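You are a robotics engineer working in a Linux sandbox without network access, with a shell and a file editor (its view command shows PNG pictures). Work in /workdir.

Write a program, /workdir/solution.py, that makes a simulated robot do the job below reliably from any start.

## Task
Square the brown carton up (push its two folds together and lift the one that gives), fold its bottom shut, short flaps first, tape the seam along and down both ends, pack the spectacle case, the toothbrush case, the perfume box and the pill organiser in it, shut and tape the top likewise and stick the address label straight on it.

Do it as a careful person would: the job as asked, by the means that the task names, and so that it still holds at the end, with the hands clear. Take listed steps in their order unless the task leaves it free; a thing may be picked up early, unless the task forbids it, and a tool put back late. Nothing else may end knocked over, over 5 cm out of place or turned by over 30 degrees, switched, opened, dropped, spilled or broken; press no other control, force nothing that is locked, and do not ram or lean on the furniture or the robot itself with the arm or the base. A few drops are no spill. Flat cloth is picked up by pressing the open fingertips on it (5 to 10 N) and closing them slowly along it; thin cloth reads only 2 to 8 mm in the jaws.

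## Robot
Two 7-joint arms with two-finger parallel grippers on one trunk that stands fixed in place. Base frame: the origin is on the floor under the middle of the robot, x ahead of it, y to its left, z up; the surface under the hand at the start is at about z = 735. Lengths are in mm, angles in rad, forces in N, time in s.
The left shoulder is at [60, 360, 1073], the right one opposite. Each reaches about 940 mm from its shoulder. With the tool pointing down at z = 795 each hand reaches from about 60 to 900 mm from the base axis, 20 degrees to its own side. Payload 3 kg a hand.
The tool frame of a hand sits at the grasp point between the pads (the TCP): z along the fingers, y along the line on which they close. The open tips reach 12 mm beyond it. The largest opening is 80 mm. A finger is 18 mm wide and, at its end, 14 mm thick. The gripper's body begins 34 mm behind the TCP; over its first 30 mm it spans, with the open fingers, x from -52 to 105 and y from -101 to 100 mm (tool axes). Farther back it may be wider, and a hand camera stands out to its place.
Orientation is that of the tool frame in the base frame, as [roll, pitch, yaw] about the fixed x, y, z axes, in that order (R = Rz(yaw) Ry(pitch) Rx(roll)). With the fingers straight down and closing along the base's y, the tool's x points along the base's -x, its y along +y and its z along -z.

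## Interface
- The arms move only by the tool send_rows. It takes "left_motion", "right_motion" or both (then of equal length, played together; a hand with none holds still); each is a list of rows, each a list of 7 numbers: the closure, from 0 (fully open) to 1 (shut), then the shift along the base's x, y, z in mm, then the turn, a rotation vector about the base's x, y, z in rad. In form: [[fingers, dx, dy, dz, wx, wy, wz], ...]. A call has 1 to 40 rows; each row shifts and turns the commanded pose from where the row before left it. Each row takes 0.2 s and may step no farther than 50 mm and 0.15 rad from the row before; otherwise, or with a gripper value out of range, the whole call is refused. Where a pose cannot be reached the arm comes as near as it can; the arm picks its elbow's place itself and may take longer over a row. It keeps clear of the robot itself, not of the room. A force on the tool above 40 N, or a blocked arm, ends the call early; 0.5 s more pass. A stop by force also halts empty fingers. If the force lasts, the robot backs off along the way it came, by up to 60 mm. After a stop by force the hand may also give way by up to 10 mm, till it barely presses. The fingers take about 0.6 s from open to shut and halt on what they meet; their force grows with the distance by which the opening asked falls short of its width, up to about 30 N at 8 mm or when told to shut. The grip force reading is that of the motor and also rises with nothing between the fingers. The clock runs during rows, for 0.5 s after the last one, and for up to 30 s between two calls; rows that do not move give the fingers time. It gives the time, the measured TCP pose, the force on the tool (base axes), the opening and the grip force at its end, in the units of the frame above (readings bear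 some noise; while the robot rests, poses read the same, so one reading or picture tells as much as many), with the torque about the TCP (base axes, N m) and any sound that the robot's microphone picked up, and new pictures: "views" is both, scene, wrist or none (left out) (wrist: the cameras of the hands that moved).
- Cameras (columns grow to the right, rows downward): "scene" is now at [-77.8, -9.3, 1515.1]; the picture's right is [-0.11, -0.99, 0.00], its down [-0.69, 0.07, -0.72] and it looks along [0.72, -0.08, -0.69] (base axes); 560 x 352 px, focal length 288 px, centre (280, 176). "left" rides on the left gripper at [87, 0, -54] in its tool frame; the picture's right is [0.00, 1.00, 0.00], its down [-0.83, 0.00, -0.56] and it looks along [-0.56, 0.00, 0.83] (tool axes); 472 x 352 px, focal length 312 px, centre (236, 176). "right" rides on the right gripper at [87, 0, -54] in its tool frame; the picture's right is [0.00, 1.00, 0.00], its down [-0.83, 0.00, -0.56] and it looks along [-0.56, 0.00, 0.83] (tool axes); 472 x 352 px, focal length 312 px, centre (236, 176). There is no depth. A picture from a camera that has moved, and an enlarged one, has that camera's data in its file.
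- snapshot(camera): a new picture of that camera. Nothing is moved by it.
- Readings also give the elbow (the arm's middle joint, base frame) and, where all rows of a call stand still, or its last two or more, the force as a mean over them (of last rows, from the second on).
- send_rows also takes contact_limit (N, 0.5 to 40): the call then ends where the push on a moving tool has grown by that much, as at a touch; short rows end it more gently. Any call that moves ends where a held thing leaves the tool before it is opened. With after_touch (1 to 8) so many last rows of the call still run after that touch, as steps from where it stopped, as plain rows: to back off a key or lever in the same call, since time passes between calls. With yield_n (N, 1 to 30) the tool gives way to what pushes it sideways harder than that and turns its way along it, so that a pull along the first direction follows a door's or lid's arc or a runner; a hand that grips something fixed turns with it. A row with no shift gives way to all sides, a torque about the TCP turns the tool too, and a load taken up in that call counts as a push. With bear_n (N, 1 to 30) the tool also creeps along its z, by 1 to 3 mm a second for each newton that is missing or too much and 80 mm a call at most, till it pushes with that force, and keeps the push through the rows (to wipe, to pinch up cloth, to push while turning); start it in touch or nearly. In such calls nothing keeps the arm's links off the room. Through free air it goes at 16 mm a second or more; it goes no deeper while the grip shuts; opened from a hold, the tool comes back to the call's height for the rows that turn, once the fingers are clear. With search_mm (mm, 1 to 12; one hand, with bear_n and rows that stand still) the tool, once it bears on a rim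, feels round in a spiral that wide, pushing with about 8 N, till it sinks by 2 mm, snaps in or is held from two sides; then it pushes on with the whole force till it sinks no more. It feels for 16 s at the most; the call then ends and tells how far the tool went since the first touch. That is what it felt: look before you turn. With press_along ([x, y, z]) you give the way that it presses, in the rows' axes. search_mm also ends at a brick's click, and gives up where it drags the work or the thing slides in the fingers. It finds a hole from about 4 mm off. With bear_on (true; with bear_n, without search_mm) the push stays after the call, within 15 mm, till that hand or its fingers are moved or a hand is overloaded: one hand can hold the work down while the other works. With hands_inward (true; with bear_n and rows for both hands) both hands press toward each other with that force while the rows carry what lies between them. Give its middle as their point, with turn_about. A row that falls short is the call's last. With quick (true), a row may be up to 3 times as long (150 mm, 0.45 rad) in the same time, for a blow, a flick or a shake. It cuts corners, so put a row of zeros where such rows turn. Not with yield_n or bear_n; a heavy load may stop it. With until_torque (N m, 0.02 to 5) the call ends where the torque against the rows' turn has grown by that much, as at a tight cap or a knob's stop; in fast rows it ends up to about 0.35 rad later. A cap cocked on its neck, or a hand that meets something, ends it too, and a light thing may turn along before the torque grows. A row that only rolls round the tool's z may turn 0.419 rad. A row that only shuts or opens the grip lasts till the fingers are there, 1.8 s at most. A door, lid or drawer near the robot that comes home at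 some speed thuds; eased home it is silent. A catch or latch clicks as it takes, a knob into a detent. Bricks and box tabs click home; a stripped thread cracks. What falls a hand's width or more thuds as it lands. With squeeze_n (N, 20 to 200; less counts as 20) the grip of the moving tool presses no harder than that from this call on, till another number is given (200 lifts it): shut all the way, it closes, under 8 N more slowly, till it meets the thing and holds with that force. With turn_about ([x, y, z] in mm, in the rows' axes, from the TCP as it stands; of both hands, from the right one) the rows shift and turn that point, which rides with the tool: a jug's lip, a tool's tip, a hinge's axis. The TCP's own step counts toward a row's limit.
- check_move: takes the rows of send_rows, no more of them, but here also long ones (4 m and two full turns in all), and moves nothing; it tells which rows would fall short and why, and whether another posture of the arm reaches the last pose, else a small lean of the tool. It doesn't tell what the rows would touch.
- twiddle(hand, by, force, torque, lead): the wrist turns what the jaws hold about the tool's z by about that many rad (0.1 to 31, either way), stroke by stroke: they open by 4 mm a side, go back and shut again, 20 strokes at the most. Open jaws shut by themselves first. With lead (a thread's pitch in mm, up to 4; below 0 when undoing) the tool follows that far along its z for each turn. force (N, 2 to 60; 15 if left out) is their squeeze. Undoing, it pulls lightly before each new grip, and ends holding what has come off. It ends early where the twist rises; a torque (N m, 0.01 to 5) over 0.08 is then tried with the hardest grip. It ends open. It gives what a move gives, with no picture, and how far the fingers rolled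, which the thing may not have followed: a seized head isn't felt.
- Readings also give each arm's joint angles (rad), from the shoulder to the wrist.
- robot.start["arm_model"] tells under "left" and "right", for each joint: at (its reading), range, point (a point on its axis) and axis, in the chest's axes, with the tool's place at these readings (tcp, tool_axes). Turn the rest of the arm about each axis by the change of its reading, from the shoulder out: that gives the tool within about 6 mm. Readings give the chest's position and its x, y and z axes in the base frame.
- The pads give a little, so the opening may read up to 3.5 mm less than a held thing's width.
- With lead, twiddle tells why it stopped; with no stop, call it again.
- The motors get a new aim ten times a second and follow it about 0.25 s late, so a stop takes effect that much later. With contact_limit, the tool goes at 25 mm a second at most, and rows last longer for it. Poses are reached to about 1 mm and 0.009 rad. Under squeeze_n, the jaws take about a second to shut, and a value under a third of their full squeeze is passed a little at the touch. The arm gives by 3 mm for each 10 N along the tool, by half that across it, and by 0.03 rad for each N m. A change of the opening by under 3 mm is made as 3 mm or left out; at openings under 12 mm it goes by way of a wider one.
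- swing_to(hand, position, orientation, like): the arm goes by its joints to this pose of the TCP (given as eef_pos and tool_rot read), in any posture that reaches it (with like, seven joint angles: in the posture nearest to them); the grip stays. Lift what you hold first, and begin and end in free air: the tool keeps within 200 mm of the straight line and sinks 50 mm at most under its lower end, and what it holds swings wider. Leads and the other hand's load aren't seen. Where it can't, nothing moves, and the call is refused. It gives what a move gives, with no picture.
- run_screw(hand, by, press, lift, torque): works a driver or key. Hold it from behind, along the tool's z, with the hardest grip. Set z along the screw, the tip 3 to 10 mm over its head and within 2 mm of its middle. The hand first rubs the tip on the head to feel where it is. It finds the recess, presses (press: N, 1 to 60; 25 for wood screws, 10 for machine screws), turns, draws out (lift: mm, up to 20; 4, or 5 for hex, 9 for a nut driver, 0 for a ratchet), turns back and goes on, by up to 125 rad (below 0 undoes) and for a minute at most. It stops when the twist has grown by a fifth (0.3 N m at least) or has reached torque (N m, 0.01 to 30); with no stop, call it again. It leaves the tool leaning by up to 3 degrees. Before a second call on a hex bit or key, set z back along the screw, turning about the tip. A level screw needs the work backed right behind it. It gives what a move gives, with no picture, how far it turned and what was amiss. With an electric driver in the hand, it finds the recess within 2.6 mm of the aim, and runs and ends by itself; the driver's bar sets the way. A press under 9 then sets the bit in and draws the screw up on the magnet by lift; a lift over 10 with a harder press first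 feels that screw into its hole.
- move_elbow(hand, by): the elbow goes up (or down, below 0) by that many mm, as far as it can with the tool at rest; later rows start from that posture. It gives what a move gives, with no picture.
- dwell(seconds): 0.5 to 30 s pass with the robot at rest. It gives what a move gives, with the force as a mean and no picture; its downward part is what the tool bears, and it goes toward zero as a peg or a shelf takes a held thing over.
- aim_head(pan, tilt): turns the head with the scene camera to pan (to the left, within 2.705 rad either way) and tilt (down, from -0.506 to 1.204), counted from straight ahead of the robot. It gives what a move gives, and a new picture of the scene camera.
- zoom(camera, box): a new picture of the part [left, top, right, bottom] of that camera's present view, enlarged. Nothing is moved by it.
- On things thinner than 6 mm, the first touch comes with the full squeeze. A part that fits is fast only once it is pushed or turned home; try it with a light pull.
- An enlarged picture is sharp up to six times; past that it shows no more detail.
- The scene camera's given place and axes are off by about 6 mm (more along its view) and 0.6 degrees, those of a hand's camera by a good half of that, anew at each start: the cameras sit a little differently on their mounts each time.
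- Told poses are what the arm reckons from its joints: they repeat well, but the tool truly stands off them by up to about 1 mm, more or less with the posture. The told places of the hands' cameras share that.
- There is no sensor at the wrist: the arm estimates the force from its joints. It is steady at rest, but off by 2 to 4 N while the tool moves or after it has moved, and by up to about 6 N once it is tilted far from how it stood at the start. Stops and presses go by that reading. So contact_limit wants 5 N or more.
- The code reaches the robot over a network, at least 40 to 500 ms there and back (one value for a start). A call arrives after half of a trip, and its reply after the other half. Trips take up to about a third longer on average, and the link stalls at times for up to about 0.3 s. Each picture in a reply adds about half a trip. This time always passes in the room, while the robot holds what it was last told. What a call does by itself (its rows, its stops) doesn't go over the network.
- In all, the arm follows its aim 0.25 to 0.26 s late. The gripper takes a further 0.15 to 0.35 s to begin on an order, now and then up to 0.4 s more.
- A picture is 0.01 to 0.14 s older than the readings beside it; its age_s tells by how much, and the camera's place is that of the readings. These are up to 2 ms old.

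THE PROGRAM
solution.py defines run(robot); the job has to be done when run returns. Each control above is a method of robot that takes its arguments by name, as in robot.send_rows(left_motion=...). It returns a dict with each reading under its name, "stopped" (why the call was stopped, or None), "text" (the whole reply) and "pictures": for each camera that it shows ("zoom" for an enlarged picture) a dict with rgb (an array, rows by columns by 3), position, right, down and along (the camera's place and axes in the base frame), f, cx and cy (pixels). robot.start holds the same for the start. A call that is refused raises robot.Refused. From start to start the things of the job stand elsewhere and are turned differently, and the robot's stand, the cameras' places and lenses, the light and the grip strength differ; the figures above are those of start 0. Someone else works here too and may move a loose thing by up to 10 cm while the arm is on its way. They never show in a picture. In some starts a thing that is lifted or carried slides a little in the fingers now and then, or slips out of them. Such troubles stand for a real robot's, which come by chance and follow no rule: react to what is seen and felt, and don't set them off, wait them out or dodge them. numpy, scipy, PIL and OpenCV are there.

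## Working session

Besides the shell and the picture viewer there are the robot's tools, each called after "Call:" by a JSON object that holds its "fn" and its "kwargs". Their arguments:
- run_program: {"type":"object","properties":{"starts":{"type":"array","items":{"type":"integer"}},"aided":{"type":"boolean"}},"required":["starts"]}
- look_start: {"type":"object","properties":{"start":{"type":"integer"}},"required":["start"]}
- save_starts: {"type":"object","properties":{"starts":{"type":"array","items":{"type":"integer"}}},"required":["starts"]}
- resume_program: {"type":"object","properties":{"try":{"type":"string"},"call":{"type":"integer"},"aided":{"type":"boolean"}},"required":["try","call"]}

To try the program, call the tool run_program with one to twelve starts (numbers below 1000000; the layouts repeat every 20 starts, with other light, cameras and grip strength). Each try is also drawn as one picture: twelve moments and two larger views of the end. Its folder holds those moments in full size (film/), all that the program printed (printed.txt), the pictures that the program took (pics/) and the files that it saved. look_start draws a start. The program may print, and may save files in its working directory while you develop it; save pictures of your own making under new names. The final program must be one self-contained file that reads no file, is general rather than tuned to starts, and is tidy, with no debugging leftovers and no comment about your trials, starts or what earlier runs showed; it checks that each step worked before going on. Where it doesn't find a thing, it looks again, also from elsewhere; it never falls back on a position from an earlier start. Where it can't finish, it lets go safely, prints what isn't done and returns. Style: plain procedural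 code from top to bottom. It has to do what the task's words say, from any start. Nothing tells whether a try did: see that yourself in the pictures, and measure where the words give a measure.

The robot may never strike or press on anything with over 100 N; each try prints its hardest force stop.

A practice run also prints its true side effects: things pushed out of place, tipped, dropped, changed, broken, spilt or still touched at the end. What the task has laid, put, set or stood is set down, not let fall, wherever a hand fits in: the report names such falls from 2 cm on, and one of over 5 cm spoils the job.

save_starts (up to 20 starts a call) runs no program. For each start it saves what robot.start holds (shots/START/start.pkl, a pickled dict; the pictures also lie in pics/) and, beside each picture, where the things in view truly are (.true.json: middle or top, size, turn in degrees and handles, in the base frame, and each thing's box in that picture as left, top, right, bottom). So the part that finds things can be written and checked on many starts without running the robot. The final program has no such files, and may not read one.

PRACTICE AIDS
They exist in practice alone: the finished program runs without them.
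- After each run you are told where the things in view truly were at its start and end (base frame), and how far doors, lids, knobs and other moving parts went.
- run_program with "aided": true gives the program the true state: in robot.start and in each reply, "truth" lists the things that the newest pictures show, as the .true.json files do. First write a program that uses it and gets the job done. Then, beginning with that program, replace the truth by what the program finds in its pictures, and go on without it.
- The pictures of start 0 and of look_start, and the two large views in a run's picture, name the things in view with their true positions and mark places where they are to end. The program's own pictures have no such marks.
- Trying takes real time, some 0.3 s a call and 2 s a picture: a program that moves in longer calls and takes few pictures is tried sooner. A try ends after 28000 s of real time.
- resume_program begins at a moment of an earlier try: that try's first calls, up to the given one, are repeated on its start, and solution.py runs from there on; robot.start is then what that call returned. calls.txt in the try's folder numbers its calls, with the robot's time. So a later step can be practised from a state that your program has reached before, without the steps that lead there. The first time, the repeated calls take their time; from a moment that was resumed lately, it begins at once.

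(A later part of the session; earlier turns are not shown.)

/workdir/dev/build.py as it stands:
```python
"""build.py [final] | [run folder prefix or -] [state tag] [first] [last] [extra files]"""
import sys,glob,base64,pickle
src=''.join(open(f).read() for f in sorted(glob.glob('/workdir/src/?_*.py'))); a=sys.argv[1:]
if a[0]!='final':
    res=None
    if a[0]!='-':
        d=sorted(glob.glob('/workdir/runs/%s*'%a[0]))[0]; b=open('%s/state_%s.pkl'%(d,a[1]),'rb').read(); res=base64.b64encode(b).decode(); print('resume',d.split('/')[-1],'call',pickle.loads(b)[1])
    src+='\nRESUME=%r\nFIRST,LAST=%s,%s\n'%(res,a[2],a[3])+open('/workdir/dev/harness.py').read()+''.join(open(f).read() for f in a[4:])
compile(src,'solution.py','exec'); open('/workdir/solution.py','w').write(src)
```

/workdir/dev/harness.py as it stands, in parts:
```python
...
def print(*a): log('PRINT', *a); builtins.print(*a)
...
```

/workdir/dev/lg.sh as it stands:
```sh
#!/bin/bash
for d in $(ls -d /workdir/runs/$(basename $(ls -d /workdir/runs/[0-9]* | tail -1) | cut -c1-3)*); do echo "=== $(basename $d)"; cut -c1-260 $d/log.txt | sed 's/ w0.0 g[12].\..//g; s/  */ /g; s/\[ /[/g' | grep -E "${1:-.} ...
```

Call:
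{"fn": "resume_program", "kwargs": {"try": "141_start129", "call": 207, "aided": true}}

```text
start 129: the program ran to its end; ended at 949 s after 284 calls; force stops 0; side effects: lp carton back top is still touched; picture: runs/147_start129/film.png
truly, at the start (base frame, mm): brown carton middle [737.0, 53.0, 737.0], turned -90.0 degrees; spectacle case middle [595.0, 297.0, 752.0], turned -89.0 degrees; brown carton inside top [692.0, 53.0, 823.0], turned -90.0 degrees; toothbrush case middle [692.0, -372.0, 748.0], turned -92.0 degrees; perfume box middle [735.0, 301.0, 753.0], turned 102.0 degrees; pill organiser middle [617.0, -357.0, 746.0], turned -93.0 degrees; address label middle [837.0, 313.0, 810.0], turned -90.0 degrees; brown carton back bottom flap middle [643.0, -117.0, 747.0], turned to 0.0 degrees (shut 90.0, open 0.0); brown carton back wall middle [737.0, -117.0, 747.0], turned to 178.0 degrees (shut 90.0, open 0.0); brown carton back top flap middle [831.0, -117.0, 747.0], turned to 0.0 degrees (shut 90.0, open 0.0); brown carton left bottom flap middle [647.0, 88.0, 744.0], turned to 0.0 degrees (shut 90.0, open 0.0); brown carton left wall middle [737.0, 88.0, 744.0], turned to 2.0 degrees (shut 90.0, open 0.0); brown carton front bottom flap middle [643.0, 53.0, 737.0], turned to 0.0 degrees (shut 90.0, open 0.0); label feeder middle [863.0, 313.0, 772.0], turned -90.0 degrees; red tape gun middle [846.0, -396.0, 764.0], turned -80.0 degrees; brown carton left top flap middle [827.0, 88.0, 744.0], turned to 0.0 degrees (shut 90.0, open 0.0)
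truly, at the end (base frame, mm): brown carton middle [752.0, -56.0, 787.0], turned -121.0 degrees; spectacle case middle [709.0, -36.0, 759.0], turned -124.0 degrees; brown carton inside top [677.0, -11.0, 743.0], turned -121.0 degrees; toothbrush case middle [692.0, -372.0, 748.0], turned -92.0 degrees; perfume box middle [592.0, 100.0, 753.0], turned 88.0 degrees; pill organiser middle [617.0, -357.0, 746.0], turned -93.0 degrees; address label middle [837.0, 313.0, 810.0], turned -90.0 degrees; brown carton back top flap middle [566.0, 56.0, 838.0], turned to -90.5 degrees (shut 90.0, open 0.0); brown carton back wall middle [603.0, 34.0, 787.0], turned to 90.2 degrees (shut 90.0, open 0.0); brown carton left top flap middle [740.0, 93.0, 877.0], turned to 1.2 degrees (shut 90.0, open 0.0); brown carton back bottom flap middle [640.0, 11.0, 737.0], turned to 90.0 degrees (shut 90.0, open 0.0); brown carton left wall middle [740.0, 93.0, 787.0], turned to 89.8 degrees (shut 90.0, open 0.0); brown carton left bottom flap middle [718.0, 56.0, 740.0], turned to 89.8 degrees (shut 90.0, open 0.0); brown carton front bottom flap middle [715.0, -33.0, 737.0], turned to 90.0 degrees (shut 90.0, open 0.0); brown carton right bottom flap middle [636.0, -78.0, 740.0], turned to 89.8 degrees (shut 90.0, open 0.0); brown carton right top flap middle [614.0, -115.0, 877.0], turned to 0.1 degrees (shut 90.0, open 0.0)
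truly, parts that move: brown carton back bottom flap turns from 90 (shut) to 0 (open) degrees: 0 at the start, -0.2 to 90.3 on the way, 90 at the end; brown carton back wall turns from 90 (shut) to 0 (open) degrees: 178 at the start, 51 to 178 on the way, 90.2 at the end; brown carton back top flap turns from 90 (shut) to 0 (open) degrees: 0 at the start, -124.7 to 3.3 on the way, -90.5 at the end; brown carton left bottom flap turns from 90 (shut) to 0 (open) degrees: 0 at the start, 0 to 98.9 on the way, 89.8 at the end; brown carton left wall turns from 90 (shut) to 0 (open) degrees: 2 at the start, 2 to 129 on the way, 89.8 at the end; brown carton front bottom flap turns from 90 (shut) to 0 (open) degrees: 0 at the start, -1 to 90.3 on the way, 90 at the end; brown carton left top flap turns from 90 (shut) to 0 (open) degrees: 0 at the start, 0 to 1.2 on the way, 1.2 at the end; brown carton front top flap turns from 90 (shut) to 0 (open) degrees: 0 at the start, -67.3 to 2.5 on the way, -63.1 at the end
Trying again, because something is in the way of what the hand holds
Trying again, because a move was stopped: stopped in row 5 (left hand): the held thing left the tool; the commanded pose is now the measured one
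Trying again, because something is in the way of the fingers
Trying again, because something is in the way of the fingers
Trying again, because something is in the way of the fingers
```

```bash
cd /workdir && dev/lg.sh | cut -c1-150 | grep -v "touch$" | head -50
```

```text
=== 147_start129
[211] spectacle case ('left',) [592.3 297.7 91.9] err [-2.7 0.7 0.9] [0.78, 0.66]
[216] PRINT Trying again, because something is in the way of what the hand holds
[239] spectacle case ('left',) [591.2 297. 92.1] err [-2.8 1. 1.1] [0.78, 0.66]
[242] send_rows stopped in row 5 (left hand): the held thing left the tool; the commanded pose is now the measured one
[242] PRINT Trying again, because a move was stopped: stopped in row 5 (left hand): the held thing left the tool; the commanded pose is now the measur
[256] spectacle case ('left',) [587. 295.9 110.2] err [-3. 1.9 0.2] [0.73, 0.49]
[260] spectacle case ('left',) [586.9 293.4 110.4] err [-3.1 -0.6 0.4] [0.7, 0.67]
[276] SLIDE spectacle case [716.1 226.6 150.9] -> [690.4 183.7 150.9]
[280] spectacle case ('left',) [715.7 226.2 151.2] err [-1.3 0.2 0.2] [0.91, 0.29, 0.28]
[287] spectacle case [692.4 182.9 151. ] err [-0.6 -0.1 -0. ] [0.9, 0.68, 0.67]
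[288] carton [673.5 -11.4 58.9 -59.8 0.4 -60.7 0.6 -1. ] err [-1.2 -0.1 -0.1] [0.91] 
[292] spectacle case ('left',) [692. 182.4 151.3] err [-1. -0.6 0.3] [0.6, 0.4]
[301] SLIDE spectacle case [692.1 183.1 151. ] -> [622.1 273.1 151. ]
[305] spectacle case ('left',) [691.9 183. 151.2] err [-1.1 -0. 0.2] [0.87, 0.32]
[315] spectacle case ('left',) [624.7 272. -28.3] err [-1.3 0. 0.7] [0.68, 0.63]
[319] spectacle case ('left',) [624.8 272.2 -28.2] err [-1.2 0.2 0.8] [0.63, 0.62]
[336] inside spectacle case True
[340] perfume box ('left',) [734.4 302. 101.2] err [-0.6 1. -0.8] [1.0, 0.72]
[355] SLIDE perfume box [612. 288.1 90.4] -> [612. 163.1 90.4]
[359] perfume box ('left',) [613.1 288.2 90.2] err [-0.9 0.2 -0.8] [1.0, 0.72]
[366] perfume box [595.3 98.4 91.6] err [-0.7 0.4 1.6] [1.0]
[367] carton [682.7 -75. 78. -59.8 1.4 -58.4 1.4 -0.2] err [-1.5 -1. 0. ] [0.9] 
[370] carton [682.6 -75.1 78. -59.8 1.4 -58.3 1.4 -0.2] err [-1.5 -1.1 0. ] [0.9] ba=-58.8 fr=-63.4 le=1.2 ri=0
[377] carton [675.1 -10.2 58.9 -59.6 1.7 -58.3 1.5 -0.9] err [-1.6 0.1 -0.1] [0.82] 
[381] perfume box ('left',) [591. 101.5 87.8] err [-1. 1.5 -0.2] [0.87, 0.78]
[386] perfume box ('left',) [591.2 101.2 87.9] err [-0.8 1.2 -0.1] [0.93, 0.92, 0.75]
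[393] SLIDE perfume box [591.5 101. 88.1] -> [641.5 221. 88.1]
[397] perfume box ('left',) [591.5 101.2 88.1] err [-0.5 1.2 0.1] [1.0, 0.99]
[398] PRINT Trying again, because something is in the way of the fingers
[409] carton [680.5 -22.5 62. -59.3 1.6 -60.7 0.7 -0.9] err [-1.9 -0.2 -0. ] [0.86] 
[413] perfume box ('left',) [591.2 101. 87.8] err [-0.8 1. -0.2] [0.97, 0.86]
[421] SLIDE perfume box [591.6 101.1 88.6] -> [641.6 201.1 88.6]
[425] perfume box ('left',) [591.5 101.1 88.1] err [-0.5 1.1 0.1] [1.0, 0.96]
[426] PRINT Trying again, because something is in the way of the fingers
[437] carton [683.2 -25.8 61.7 -59.2 1.7 -60.8 1.1 -1. ] err [-1.2 -0.5 -0.3] [0.88] 
[441] perfume box ('left',) [591.3 101.2 87.9] err [-0.7 1.2 -0.1] [1.0, 0.8]
[448] SLIDE perfume box [591.6 101.1 88.6] -> [641.6 201.1 88.6]
[452] perfume box ('left',) [591.6 100.7 87.9] err [-0.4 0.7 -0.1] [0.99, 0.85]
[453] PRINT Trying again, because something is in the way of the fingers
[464] carton [688.9 -32. 60.8 -59.2 1.5 -67.9 0.8 -1. ] err [-1.2 -0. -0.2] [0.89] 
[467] carton [689. -31.9 60.8 -59.5 1.5 -67.9 0.1 -1.1] err [-1.1 0. -0.2] [0.89] ba=-68.3 fr=-63.2 le=1.2 ri=0.2
[474] carton [675.3 -11.1 58.8 -59.3 1.8 -67.9 1.4 -0.9] err [-1.3 -0.8 -0.2] [0.84] 
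[478] perfume box ('left',) [591.3 101.3 88.4] err [-0.7 1.3 0.4] [0.99, 0.97, 0.92]
[486] SLIDE perfume box [591.4 101.1 88.1] -> [641.4 221.1 88.1]
[490] perfume box ('left',) [591.5 101.1 87.8] err [-0.5 1.1 -0.2] [0.98, 0.96]
[491] FAILED RuntimeError('something is in the way of the fingers') [('extra_step', 2026), ('attempt', 963), ('pack', 1764), ('take', 1252), ('slide_f
```

```bash
cd /workdir && ls src dev && wc -l src/* && python3 dev/build.py final && wc -l solution.py && python3 -m pyflakes solution.py 2>&1 | head
```

```text
dev:
L.py
L2.py
P.py
build.py
c1.py
e1.py
e10.py
e11.py
e12.py
e13.py
e14.py
e15.py
e16.py
e17.py
e18.py
e19.py
e2.py
e20.py
e21.py
e22.py
e23.py
e24.py
e25.py
e26.py
e27.py
e28.py
e29.py
e3.py
e30.py
e31.py
e32.py
e33.py
e34.py
e35.py
e36.py
e37.py
e38.py
e39.py
e4.py
e40.py
e41.py
e42.py
e43.py
e44.py
e5.py
e6.py
e7.py
e8.py
e9.py
ed.py
ends.py
ev.py
f.sh
fake.py
foreign.py
g1.py
g10.py
g11.py
g2.py
g3.py
g4.py
g5.py
g6.py
g7.py
g8.py
g9.py
harness.py
inside.py
kin.py
last.sh
lay.py
lg.sh
lib0.py
lib1.py
lib2.py
lib3.py
lib4.py
lib5.py
lib6.py
mk.sh
mont.py
off.sh
pc.py
pr.py
r1.py
vt.py

src:
a_base.py
b_kin.py
c_models.py
d_see.py
e_routes.py
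f_move.py
g_look.py
h_steps.py
i_label.py
z_run.py
  100 src/a_base.py
  119 src/b_kin.py
   77 src/c_models.py
  198 src/d_see.py
  235 src/e_routes.py
  236 src/f_move.py
  164 src/g_look.py
  641 src/h_steps.py
   92 src/i_label.py
   28 src/z_run.py
 1890 total
1890 solution.py
python3.13: No module named pyflakes
```

```bash
cd /workdir && cat > /tmp/undef.py <<'EOF'
import ast,builtins,sys,symtable
src=open('/workdir/solution.py').read()
t=symtable.symtable(src,'s','exec')
g={s.get_name() for s in t.get_symbols() if s.is_assigned() or s.is_imported() or s.is_namespace()}
used=set()
def walk(t):
    for s in t.get_symbols():
        if s.is_global() and s.is_referenced():
            used.add(s.get_name())
            if s.get_name() not in g and not hasattr(builtins,s.get_name()): print('undefined',s.get_name(),t.get_name())
    for c in t.get_children(): walk(c)
walk(t)
print('unused',g-used)
EOF
python3 /tmp/undef.py; cat src/a_base.py src/g_look.py src/z_run.py
```

```text
unused {'pack', 'run'}
"""Make up a flat carton, pack it, tape it and label it with two arms.

Lengths are in mm, forces in N, joint angles in rad and all other angles in degrees.
A pose is (position, rotation matrix); a waypoint may add the closure of the fingers.
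Things are modelled as sets of boxes, which serve both to find them in pictures and to keep clear of them.
"""
from functools import partial
from itertools import product

import cv2
import numpy as np
from scipy.optimize import least_squares
from scipy.spatial.transform import Rotation

HANDS = ('left', 'right')
UP = np.array([0., 0., 1.])
TABLE, TABLE_LENGTH = 735., 1100.

# The latest readings, the commanded poses and what is known of the cameras and the things.
S = {}


# ---------------------------------------------------------------- geometry

def vec(*values):
    return np.array(values, float)


def unit(v):
    return v / np.linalg.norm(v)


def sin(angle):
    return np.sin(np.radians(angle))


def cos(angle):
    return np.cos(np.radians(angle))


def turn(axis, angle):
    return Rotation.from_rotvec(unit(axis) * np.radians(angle)).as_matrix()


def heading(yaw):
    """The level direction of this yaw and the one to its right."""
    return vec(cos(yaw), sin(yaw), 0), vec(sin(yaw), -cos(yaw), 0)


def wrap(angle, period=180):
    return (angle + period / 2) % period - period / 2


def tool(z, side):
    """Tool orientation with the fingers along z and the camera toward side."""
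    z = unit(z)
    x = unit(side - z * (side @ z))
    return np.column_stack([x, np.cross(z, x), z])


def other_way(route):
    """The same route with the two fingers swapped."""
    return [(w[0], w[1] * vec(-1, -1, 1), *w[2:]) for w in route]


def between(a, b, step, angle):
    """Poses from a (left out) to b in steps of at most step mm and angle rad."""
    shift, spin = b[0] - a[0], Rotation.from_matrix(b[1] @ a[1].T).as_rotvec()
    n = int(max(np.linalg.norm(shift) / step, np.linalg.norm(spin) / angle)) + 1
    return [(a[0] + shift * s, Rotation.from_rotvec(spin * s).as_matrix() @ a[1]) for s in np.arange(1, n + 1) / n]


def dense(route, step=40, angle=.15):
    return [route[0][:2]] + [p for a, b in zip(route, route[1:]) for p in between(a, b, step, angle)]


CORNERS = np.array([[i, j, k] for i in (0, 1) for j in (0, 1) for k in (0, 1)], float)


def block(low, high, axes=np.eye(3), origin=0.):
    """The eight corners of the box from low to high, in axes given as rows."""
    return origin + (np.array(low) + CORNERS * np.subtract(high, low)) @ np.array(axes)


def stand(boxes, x, y, yaw):
    """Boxes given in a thing's own frame, put on the table at this place."""
    return np.array(boxes) @ turn(UP, yaw).T + vec(x, y, TABLE)


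def distance(points, boxes):
    """How far each point lies outside the nearest of the boxes (below 0 inside)."""
    nearest = np.full(points.shape[:-1], 999.)
    for box in boxes:
        sides = box[[4, 2, 1]] - box[0]
        size = np.linalg.norm(sides, axis=1)
        out = np.abs((points - box.mean(0)) @ (sides.T / size)) - size / 2
        nearest = np.minimum(nearest, np.linalg.norm(np.maximum(out, 0), axis=-1) + np.minimum(out.max(-1), 0))
    return nearest


# ---------------------------------------------------------------- finding things

def head_view():
    S['head'] = make_view('scene', call('snapshot', camera='scene')['pictures']['scene'])
    return S['head']


def zoom_view(place, z, half):
    """An enlarged picture of the head camera that spans half mm to either side of a place."""
    pixel, depth = project(S['head'], vec(place[0], place[1], z))
    whole = vec(*S['head']['rgb'].shape[1::-1]) / 2
    size = whole * min(half * S['head']['f'] / depth / whole[0], 1)
    middle = np.clip(pixel, size, 2 * whole - size)
    box = np.r_[middle - size, middle + size].astype(int).tolist()
    return make_view('scene', call('zoom', camera='scene', box=box)['pictures']['zoom'])


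def hand_view(hand):
    return make_view(hand, call('snapshot', camera=hand)['pictures'][hand])


def views_round(hand, place, stations):
    """A hand's pictures of a place, taken from above at these (bearing toward its own side, height)."""
    def station(bearing, z):
        out = heading(bearing if hand == 'left' else -bearing)[0]
        return within_reach(hand, (vec(place[0], place[1], z) + 200 * out, tool(-UP, out), 0.))

    route = [station(*x) for x in stations]
    views = []
    for waypoint in enter(hand, [route]):
        go(hand, waypoint)
        views.append(hand_view(hand))
    rest(hand)
    if hand not in S['white']:
        set_white(views)
    return views


def table_edges(view):
    """The table's near, right and left edge, where its top stands out most from the floor."""
    def rise(profile):
        return np.nan_to_num(profile[6:] - profile[:-6])

    x, y = np.arange(440., 1040, 4), np.arange(-980., 720, 4)
    points = np.stack([*np.meshgrid(x, y, indexing='ij'), np.full((len(x), len(y)), TABLE)], -1)
    grey = sample(view['rgb'].min(2), project(view, points)[0])
    near = x[3 + rise(np.percentile(grey[:72, 95:295], 70, axis=1)).argmax()]
    steps, y = rise(np.percentile(grey[(x > near + 10) & (x < near + 300)], 70, axis=0)), y[3:-3]
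    fitting = np.abs(y - y[:, None] - TABLE_LENGTH) < 50
    right, left = np.unravel_index(((steps[:, None] - steps) * fitting).argmax(), fitting.shape)
    return near, y[right], y[left]


def looks(name):
    """A thing's ways to lie with their models, its colours, the yaws to try, and the colour, height and area of its middle patch."""
    if name in ITEMS:
        (length, width, height), rounding = ITEMS[name]
        models = [(size, partial(brick, size=size - vec(rounding, rounding, 0))) for size in ((length, width, height), (length, height, width))]
        return models, [name], (0, 60, 120), (name, TABLE + height / 2, .7 * length * (width + height))
    if name == 'tape gun':
        lies = zip(('flat', 'overturned', 'standing', 'standing'), (GUN, OVERTURNED_GUN, *STANDING_GUNS))
        models = [(lie, partial(gun, boxes=boxes)) for lie, boxes in lies]
        return models, ['gun', 'shaded gun'], range(-90, 270, 45), ('red', TABLE + GUN_HEIGHT, 4000)
    if name == 'label':
        return [('flat', label)], ['label', 'paper'], (0,), ('label', TABLE + LABEL_HEIGHT, 4500)
    return [('flat', flat_carton)], ['carton'], (0,), ('carton', TABLE + 8, 72000)


def past_carton(*views):
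    """These views without what the standing carton covers."""
    if 'carton' not in S['boxes']:
        return views
    return [dict(view, hidden=view['hidden'] | (silhouette(view, S['boxes']['carton']) > 0)) for view in views]


def sightings(name, hands):
    """Ever wider looks for a thing, as (views, places where it may be)."""
    colour, z, area = looks(name)[-1]
    half = {'tape gun': 270, 'flat carton': 330}.get(name, 200)
    if name in S['place']:
        yield past_carton(zoom_view(S['place'][name], z, half), *map(hand_view, hands)), [S['place'][name]]
    hands = hands or (['right'] if name == 'tape gun' else HANDS)
    rest(*hands)
    for spot in patches(*past_carton(head_view()), colour, z, area):
        yield past_carton(zoom_view(spot, z, half)), []
    for y, hand in product((330, 450, 0), hands):
        yield past_carton(*views_round(hand, (760, y if hand == 'left' else -y), [(180, 1100)])), []


def note(name, place):
    S['place'][name] = place
    if name in ITEMS:
        S['boxes'][name] = brick(*place, S['size'][name])
    else:
        S['boxes'][name] = {'flat carton': flat_carton, 'tape gun': gun, 'label': feeder}[name](*place)
    return place


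def recognise(name, views, starts):
    """Whether a thing is seen in these views; if so, note where and how it lies."""
    models, colours, yaws, patch = looks(name)
    starts += [(*spot[:2], yaw) for spot in patches(views[0], *patch) for yaw in yaws]
    tilt = (15, 6, 10) if name == 'tape gun' and len(views) > 1 else ()
    fits = []
    for lie, model in models:
        guesses = [guess for guess in search(model, starts, colours[0], views) if guess[0] < 1050 and (name != 'tape gun' or guess[1] < 100)]
        fits += [(*fit(model, np.r_[guess, np.zeros(len(tilt))], (50, 50, 30, *tilt), colour, views), lie)
                 for guess in guesses[:2] for colour in colours]
    values, match, lie = max(fits, key=lambda result: result[1] + .15 * (result[2] == S['size'].get(name)), default=(None, 0, None))
    if match > .5:
        if name in ITEMS:
            S['size'][name] = lie
        elif name == 'tape gun':
            S['lift'], pitch = values[3:5] if tilt else (0, 0)
            S['upset'] = lie if lie != 'flat' or S['lift'] > 8 or abs(pitch) > 4 else None
        note(name, values[:3])
    return match > .5


def locate(name, *hands):
    """Find a thing on the table with the head camera and those of these hands."""
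    if not any(recognise(name, *sighting) for sighting in sightings(name, hands)):
        raise RuntimeError('the %s is not to be seen' % name)
    return S['place'][name]


def glance():
    """Look whether the loose things that are in sight have been moved."""
    for name in S['boxes']:
        if name != 'carton':
            recognise(name, *next(sightings(name, ())))


def measure_carton(flaps, *hands):
    """Measure the standing carton, whose upper flaps should stand at these angles. Gives its place and their angles."""
    def model(*values):
        return carton(*values, upright=S['upright'])

    guess, z = S['place']['carton'], TABLE + RIM[S['upright']] - 40
    for wide in (False, True):
        views = [zoom_view(guess, z, 450 if wide else 300)] + [hand_view(hand) for hand in hands]
        starts = [(*spot[:2], yaw) for spot in patches(views[0], 'carton', z, 60000) for yaw in range(0, 180, 45)] if wide else [guess]
        shears = (0, 25, 50) if wide and flaps == OPEN else (0,)
        start = search(model, [(*place, *flaps, shear) for place in starts + [guess] * wide for shear in shears], 'carton', views)[0]
        values, match = fit(model, start, (30, 30, 15, 12, 12, 12, 12, 8), 'carton', views, (14, 8, 4, 4))
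        if match > .55:
            if not 0 <= values[2] < 180:
                values = np.r_[values[:2], values[2] % 180, np.roll(values[3:7], 2), values[7]]
            S['place']['carton'], S['boxes']['carton'], S['shear'] = values[:3], model(*values), values[7]
            return values[:3], values[3:7]
    raise RuntimeError('the carton does not stand as it should')


def things(*but):
    """The boxes of all known things but these."""
    return [box for name, boxes in S['boxes'].items() if name not in but for box in boxes]


def roomiest(wish, xs, ys, gap):
    """The place, shifted from wish by one of the xs and ys, that best keeps gap(shift) at 15 mm or more."""
    shifts = [vec(x, y, 0) for x in xs for y in ys]
    return wish + max(shifts, key=lambda by: min(gap(by), 15) - .06 * np.linalg.norm(by))


# ---------------------------------------------------------------- the job

def begin(robot):
    S.update(robot.start, robot=robot, place={}, boxes={}, size={name: size for name, (size, _) in ITEMS.items()},
             white={}, held={}, upset=None, upright=False,
             mount={camera: np.zeros(6) for camera in ('scene',) + HANDS}, closure=dict.fromkeys(HANDS, 0.))
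    S['aim'] = {hand: pose(hand) for hand in HANDS}


# What is to be done, how often it may be begun, and the step with its arguments.
STEPS = [('find the things', 2, survey), ('open the carton', 3, square_up), ('square the carton up', 2, bend_square),
         ('bend the short bottom flaps in', 2, tuck_short_flaps),
         ('fold the bottom shut', 3, fold), ('tape the bottom', 1, tape), ('turn the carton over', 2, turn_over),
         ('spread the top flaps', 2, spread), *[('pack the ' + name, 4, pack, name) for name in ITEMS],
         ('fold the top shut', 3, fold), ('tape the top', 1, tape),
         ('lay the label on', 3, lay_label), ('press the label down straight', 2, press_label), ('put the tape gun back', 2, put_gun_back)]


def run(robot):
    begin(robot)
    for done, (_, tries, *step) in enumerate(STEPS):
        try:
            attempt(*step, tries=tries)
        except Exception as trouble:
            print('Stopping, because', trouble)
            print('Not done:', '; '.join(step[0] for step in STEPS[done:]))
            return let_go(*HANDS)
    print('The carton is packed, taped and labelled.')
```

```bash
cd /workdir && sed -n 1,330p src/h_steps.py
```

```text
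# ---------------------------------------------------------------- loose things

def survey():
    """Find the table and the things on it, and measure on the flat carton how the cameras sit on their mounts."""
    for hand in HANDS:
        swing_straight(hand, REST)
    S['head'] = make_view('scene', call('aim_head', pan=0, tilt=.72)['pictures']['scene'])
    S['table'] = table_edges(S['head'])
    set_white([S['head']])
    flat = locate('flat carton')
    views = [view for hand in HANDS for view in views_round(hand, flat, ((80, 1060), (140, 1130), (195, 1080)))]
    views.append(zoom_view(flat, TABLE, 330))
    flat, match = fit(flat_carton, flat, (50, 50, 20), 'carton', views, (25, 14, 8, 4, 4), ('scene',) + HANDS)
    if match < .7:
        S['mount'] = {camera: np.zeros(6) for camera in S['mount']}
        raise RuntimeError('the pictures of the flat carton disagree')
    note('flat carton', flat)
    S['table'] = table_edges(S['head'])
    for name in (*ITEMS, 'tape gun', 'label'):
        locate(name)


def moved(name, before, after, slack):
    """Whether two places of a thing differ by more than the hands allow for."""
    return np.linalg.norm((after - before)[:2]) > 2.5 * slack or abs(wrap(after[2] - before[2])) > (3 if name in ITEMS else 1.5) * slack


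def approach(name, routes_to, slack=1):
    """Bring the hands to the beginning of routes to a thing, till it is seen from there to lie where they expect it."""
    for look in range(6):
        before, upset = S['place'][name], S['upset']
        routes = {hand: enter(hand, choices) for hand, choices in routes_to(before).items()}
        there = {hand: joints(hand) for hand in routes}
        changed = moved(name, before, locate(name, *routes), slack * max(1, look / 2)) or S['upset'] != upset
        if not changed and all(np.allclose(joints(hand), q, atol=.02) for hand, q in there.items()):
            return routes
    raise RuntimeError('the %s does not keep still' % name)


def reach(routes):
    """Move where nothing should be in the way."""
    if move(routes, 5, contact_limit=9):
        raise RuntimeError('something is in the way of the fingers')


def ways_down(name, hand, ends):
    """The ways down to the best of these (drawback, waypoint) at an item: those that are in reach and have room."""
    ways = [(min(room(swept(way), things(name)), 4) - drawback, way)
            for drawback, end in ends if in_reach(hand, raised(end, 225 * UP)) for way in [[raised(end, 120 * UP), end]]]
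    return [way for merit, way in ways if merit > max(merit for merit, _ in ways) - .2]


def grasps(name, hand, place):
    """Ways down to an item's long sides: the plain ones, or else with the fingers less open, aside or leaning."""
    _, width, height = S['size'][name]
    along, across = heading(place[2])
    away = unit((place - SHOULDER[hand]) * vec(1, 1, 0))
    choices = product(((24, 0), (14, 0), (24, 5), (24, -5)), (0 * UP, .18 * across, -.18 * across, .19 * away, .37 * away), (along, -along))
    return {hand: ways_down(name, hand, [
        ((24 - spare + abs(aside)) / 20 + 6 * np.linalg.norm(lean),
         tip_at(vec(place[0], place[1], TABLE + height - 13) + across * aside, lean - UP, side, 1 - (width + spare) / 80))
        for (spare, aside), lean, side in choices])}


def slide(name, goal, routes_to):
    """Slide a thing to goal under the fingertips of the hand that routes_to brings over it."""
    (hand, route), = approach(name, routes_to).items()
    reach({hand: route[1:]})
    shift(hand, -25 * UP, step=2, contact_limit=7)
    bear_down(hand, 8)
    shift(hand, (goal - S['place'][name]) * vec(1, 1, 0), step=4, bear_n=8, press_along=[0, 0, -1])
    lift_off(hand, 150 * UP)
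    note(name, goal)
    rest(hand)


def better_place(name, gap):
    """The nearest place for an item that is on the table, clear of the other things and has a wide gap(shift)."""
    def least(by):
        corners = S['boxes'][name][0] + by
        inside = min((corners.min(0)[:2] - (near, right)).min(), left - corners[:, 1].max())
        return min(gap(by), room(specks(S['boxes'][name]), things(name), by) - 13, inside + 5)

    near, right, left = S['table']
    return roomiest(S['place'][name], range(-100, 61, 10), range(-120, 121, 10), least)


def slide_free(name, hand):
    """Slide an item out from among its neighbours, to where the hand has room to grasp it."""
    def routes_to(place):
        top, across = vec(place[0], place[1], TABLE + height + 17), heading(place[2])[1]
        return {hand: ways_down(name, hand, [(6 * abs(lean), tip_at(top, across * lean - UP, across * side, .45))
                                             for lean in (0, .3, -.3, .6, -.6) for side in (1, -1)])}

    rest(hand)
    glance()
    (x, y, yaw), (_, width, height) = S['place'][name], S['size'][name]
    grasp = tip_at(vec(x, y, TABLE + height - 13), -UP, heading(yaw)[0], 1 - (width + 24) / 80)
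    route, body, others = [raised(grasp, 120 * UP), grasp], specks(S['boxes'][name]), things(name)
    hands = swept(route), swept(other_way(route))
    goal = better_place(name, lambda by: min(max(room(balls, others, by) for balls in hands), 30 + 3 * room(body, others, by / 2)))
    slide(name, goal, routes_to)


def hand_for(name):
    return HANDS[int(S['place'][name][1] < np.mean(S['table'][1:]))]


def take(name):
    """Lift an item a little with the hand on its side of the table. Gives that hand and its pose at the grasp."""
    hand = hand_for(name)
    for overlap in (4, 15, np.inf):
        above, grasp = approach(name, partial(grasps, name, hand))[hand]
        if room(swept([above, grasp]), things(name)) > -overlap and not go(hand, grasp, step=5, contact_limit=9):
            grip(hand, 1., squeeze_n=20)
            S['held'][hand] = grasp[:2]
            del S['boxes'][name]
            shift(hand, 55 * UP, step=12)
            if S[hand + '_width'] < min(S['size'][name]) - 6:
                raise RuntimeError('the fingers missed the ' + name)
            return hand, grasp[:2]
        go(hand, above, step=15)
        slide_free(name, hand)
    raise RuntimeError('the fingers find no room at the ' + name)


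def clear_away(name, needed):
    """Put an item aside if it lies within the balls that are needed."""
    if name not in S['boxes']:
        locate(name)
    for _ in range(3):
        if room(needed, S['boxes'][name]) > 3:
            return
        goal = better_place(name, lambda by: room(needed, S['boxes'][name], -by))
        hand, grasp = take(name)
        by = (goal - S['place'][name]) * vec(1, 1, 0)
        shift(hand, by, step=25)
        set_down(hand, raised(grasp, by))
        note(name, goal)
        shift(hand, 65 * UP)
        locate(name, hand)
        rest(hand)
    raise RuntimeError('there is no room for the ' + name)


# ---------------------------------------------------------------- the carton

def holding_plan(place):
    """The cost of taping the carton at a place, and the left arm's posture beside the way of the right one."""
    poses = dense([way for ways in taping_routes(place, S['upright']).values() for way in ways])[::2]
    taping, q, _ = plan('right', [poses], like=TAPING_POSTURE)
    if q is None:
        return np.inf, None
    arm = [np.c_[arm_balls('right', q), ARM_RADII] for q in track('right', q, poses)[:, 0]]
    holding, q, _ = plan('left', [[hold(place, S['upright'], True, 0)]], np.vstack(arm + [hand_balls(*p)[[6, 18, 22]] for p in poses]))
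    return taping + holding, q


def closing_site():
    """Where both arms can shut and tape the carton, clear of the feeder, the tape gun, the wall and the table's edge."""
    near, right, _ = S['table']
    upright = S['upright']
    least = near + (70 if upright else 90)
    x = max(least, 685, 0 if upright else min(near + 115, 710))
    wish = vec(x, np.clip(max(S['place']['tape gun'][1] + 290, right + 605), np.interp(x, [700, 730], [-95, -25]), -20), 126)
    parts = closing_routes(wish, upright, SPREAD if upright else TUCKED).values()
    routes = [[way for part in parts for way in part.get(hand, ())] for hand in HANDS] + [[hold(wish, upright, True, 0)]]
    if not upright:
        routes += [turning_route(hand, wish, wish)[:4] for hand in HANDS]
    balls = np.vstack([swept(route) for route in routes] + [footprint(wish)])
    boxes = [*S['boxes']['label'], *S['boxes']['tape gun']]
    site = roomiest(wish, np.arange(0, max(least - x, -40) - 1, -10), range(-40, 31, 10), lambda by: room(balls, boxes, by))
    return min((site + vec(0, 0, spin) for spin in (0, -3, 3)), key=lambda place: holding_plan(place + vec(5, -5, 0))[0])


def footprint(place):
    """Balls round the table's part in which the standing carton turns."""
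    return np.array([(place[0] + 140 * cos(a), place[1] + 140 * sin(a), TABLE + 12, 12) for a in range(0, 360, 8)])


def over_flat(flat):
    """The right hand's ways down to the middle of the flat carton."""
    press = tip_at(vec(flat[0], flat[1], TABLE + 25), -UP, heading(flat[2] + 180)[0], 0.)
    route = [raised(press, 150 * UP), press]
    return {'right': [route, other_way(route)]}


def make_room(site):
    """Slide the flat carton and shift the items till the hands have room to square it up and stand it at site."""
    def hands(flat, stages):
        return np.vstack([swept([way for _, routes in squaring_routes(flat, site)[stages] for way in routes[hand]]) for hand in HANDS])

    for _ in range(5):
        goal = flat = locate('flat carton')
        at_folds, fixed = hands(flat, slice(6)), [*S['boxes']['label'], *S['boxes']['tape gun']]
        if room(at_folds, fixed) < 2:
            xs = np.arange(0, np.clip(S['table'][0] + 70 - flat[0], -70, -1), -10)
            goal = roomiest(flat, xs, range(-50, 51, 10), lambda by: room(at_folds, fixed, by))
        cramped = (goal != flat).any()
        needed = [hands(goal, slice(None)), footprint(site)] + [specks(flat_carton(*goal)) + vec(0, 0, 0, 8)] * int(cramped)
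        for place in pulling_places(S['place']['tape gun']):
            needed += [hand_balls(*at_gun(place, 0, .38)), specks(gun(*place)) + vec(0, 0, 0, 12)]
        for name in ITEMS:
            attempt(clear_away, name, np.vstack(needed))
        if not cramped:
            return
        slide('flat carton', goal, over_flat)
    raise RuntimeError('there is no room at the folds')


def square_up():
    """Push the folds together, open the carton and stand it on its top flaps."""
    def routes_to(flat):
        return {hand: [[way for _, routes in squaring_routes(flat, site) for way in routes[hand]]] for hand in HANDS}

    site = S['site'] = vec(*closing_site()[:2], 64)
    make_room(site)
    approach('flat carton', routes_to)
    for i, (step, routes) in enumerate(squaring_routes(S['place']['flat carton'], site)):
        if i == 1:
            reach(routes)
        else:
            move(routes, step)
        if i == 5:
            if S['left_contact_force'][1] - S['right_contact_force'][1] < 2:
                raise RuntimeError('the carton did not open')
            S['held'] = dict.fromkeys(HANDS)
    S['held'] = {}
    del S['boxes']['flat carton']
    S['place']['carton'], S['boxes']['carton'] = site, carton(*site)
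    rest()


def confirm(flaps):
    """Make sure, with the hands about to touch it, that the carton still stands where it was measured."""
    before = S['place']['carton']
    change = measure_carton(flaps)[0] - before
    if np.linalg.norm(change[:2]) > 10 or abs(wrap(change[2])) > 5:
        raise RuntimeError('the carton has been moved')
    S['place']['carton'] = before


def bend_square():
    """Push the folds together once more where the carton has sprung back too far."""
    angle = 127
    for _ in range(4):
        place, _ = drag(S['site'], OPEN, 30)
        if S['shear'] < 5:
            return
        routes = {hand: enter(hand, [bending_route(hand, place, S['shear'], S['site'], angle)]) for hand in HANDS}
        confirm(OPEN)
        for part, step in ((slice(1, 2), 25), (slice(2, 5), 6), (slice(5, 6), 45)):
            move({hand: route[part] for hand, route in routes.items()}, step, .04)
        S['place']['carton'], S['boxes']['carton'] = S['site'], carton(*S['site'])
        rest()
        angle += 4
    raise RuntimeError('the carton does not stay square')


def tuck_short_flaps():
    place, _ = measure_carton(OPEN)
    if plan('left', [tucking_route('left', place, 1)])[0] > 20:
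        place, _ = drag(vec(*S['site'][:2], 80), OPEN, 20)
    routes = min(({hand: tucking_route(hand, place, side) for hand in HANDS} for side in (1, -1)),
                 key=lambda routes: sum(plan(hand, [route])[0] for hand, route in routes.items()))
    for hand, route in routes.items():
        enter(hand, [route])
    confirm(OPEN)
    move(routes, 20)
    rest()
    measure_carton(TUCKED)


def drag(goal, flaps, slack=10):
    """Drag the carton by a flap that stands up, till it is within slack of goal."""
    for _ in range(4):
        place, angles = measure_carton(flaps)
        if np.linalg.norm((goal - place)[:2]) < slack and abs(wrap(goal[2] - place[2])) < .3 * slack:
            return place, angles
        routes = dragging_routes(place, S['shear'], goal, S['upright'])
        hand = min(HANDS, key=lambda hand: plan(hand, routes)[0])
        route = enter(hand, routes)
        confirm(flaps)
        go(hand, route[1], step=20)
        grip(hand, 1.)
        go(hand, *route[2:-2], step=15, angle=.08)
        grip(hand, .4)
        go(hand, route[-1])
        S['place']['carton'] = goal
        S['boxes']['carton'] = carton(*goal, *flaps, upright=S['upright'])
        rest(hand)
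    raise RuntimeError('the carton does not follow the hand')


def fold():
    """Shut the upper flaps, the short ones first, and leave the left hand holding them down."""
    upright = S['upright']
    place, flaps = drag(closing_site(), SPREAD if upright else TUCKED)
    parts = closing_routes(place, upright, flaps)
    for hand in HANDS:
        enter(hand, [[way for part in parts.values() for way in part.get(hand, ())]])
    confirm(flaps)
    move(parts['shorts'], 10)
    move(parts['hold shorts'], 6)
    move(parts['reach long'], 20)
    if not 1.5 < grip('left', 1.) < 8:
        raise RuntimeError('the fingers missed the long flap')
    for name, step in (('first long', 6), ('cross over', 30), ('second long', 8)):
        move(parts[name], step)
    grip('left', .75)
    for name, step in (('let go', 10), ('press', 6), ('reach seam', 20), ('take over', 4), ('shift', 30), ('press again', 3)):
        move(parts[name], step)
    shift('left', 20 * UP)
    shift('left', heading(place[2])[0] * 80 + 100 * UP)
    hold_seam(measure_carton(SHUT)[0])
    shift('right', 130 * UP)
    rest('right')
    if measure_carton(SHUT)[1].min() < 78:
        raise RuntimeError('the flaps are not shut')


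def hold_seam(place):
    """Hold the flaps down with the left hand, in a posture that will leave the right arm room to tape."""
    def at(beside, height):
        return hold(place, S['upright'], beside, height)

    u, w = heading(place[2])
    above = raised(at(False, 120), u * 60 + w * 40)
    q = holding_plan(place)[1]
    if q is None:
```

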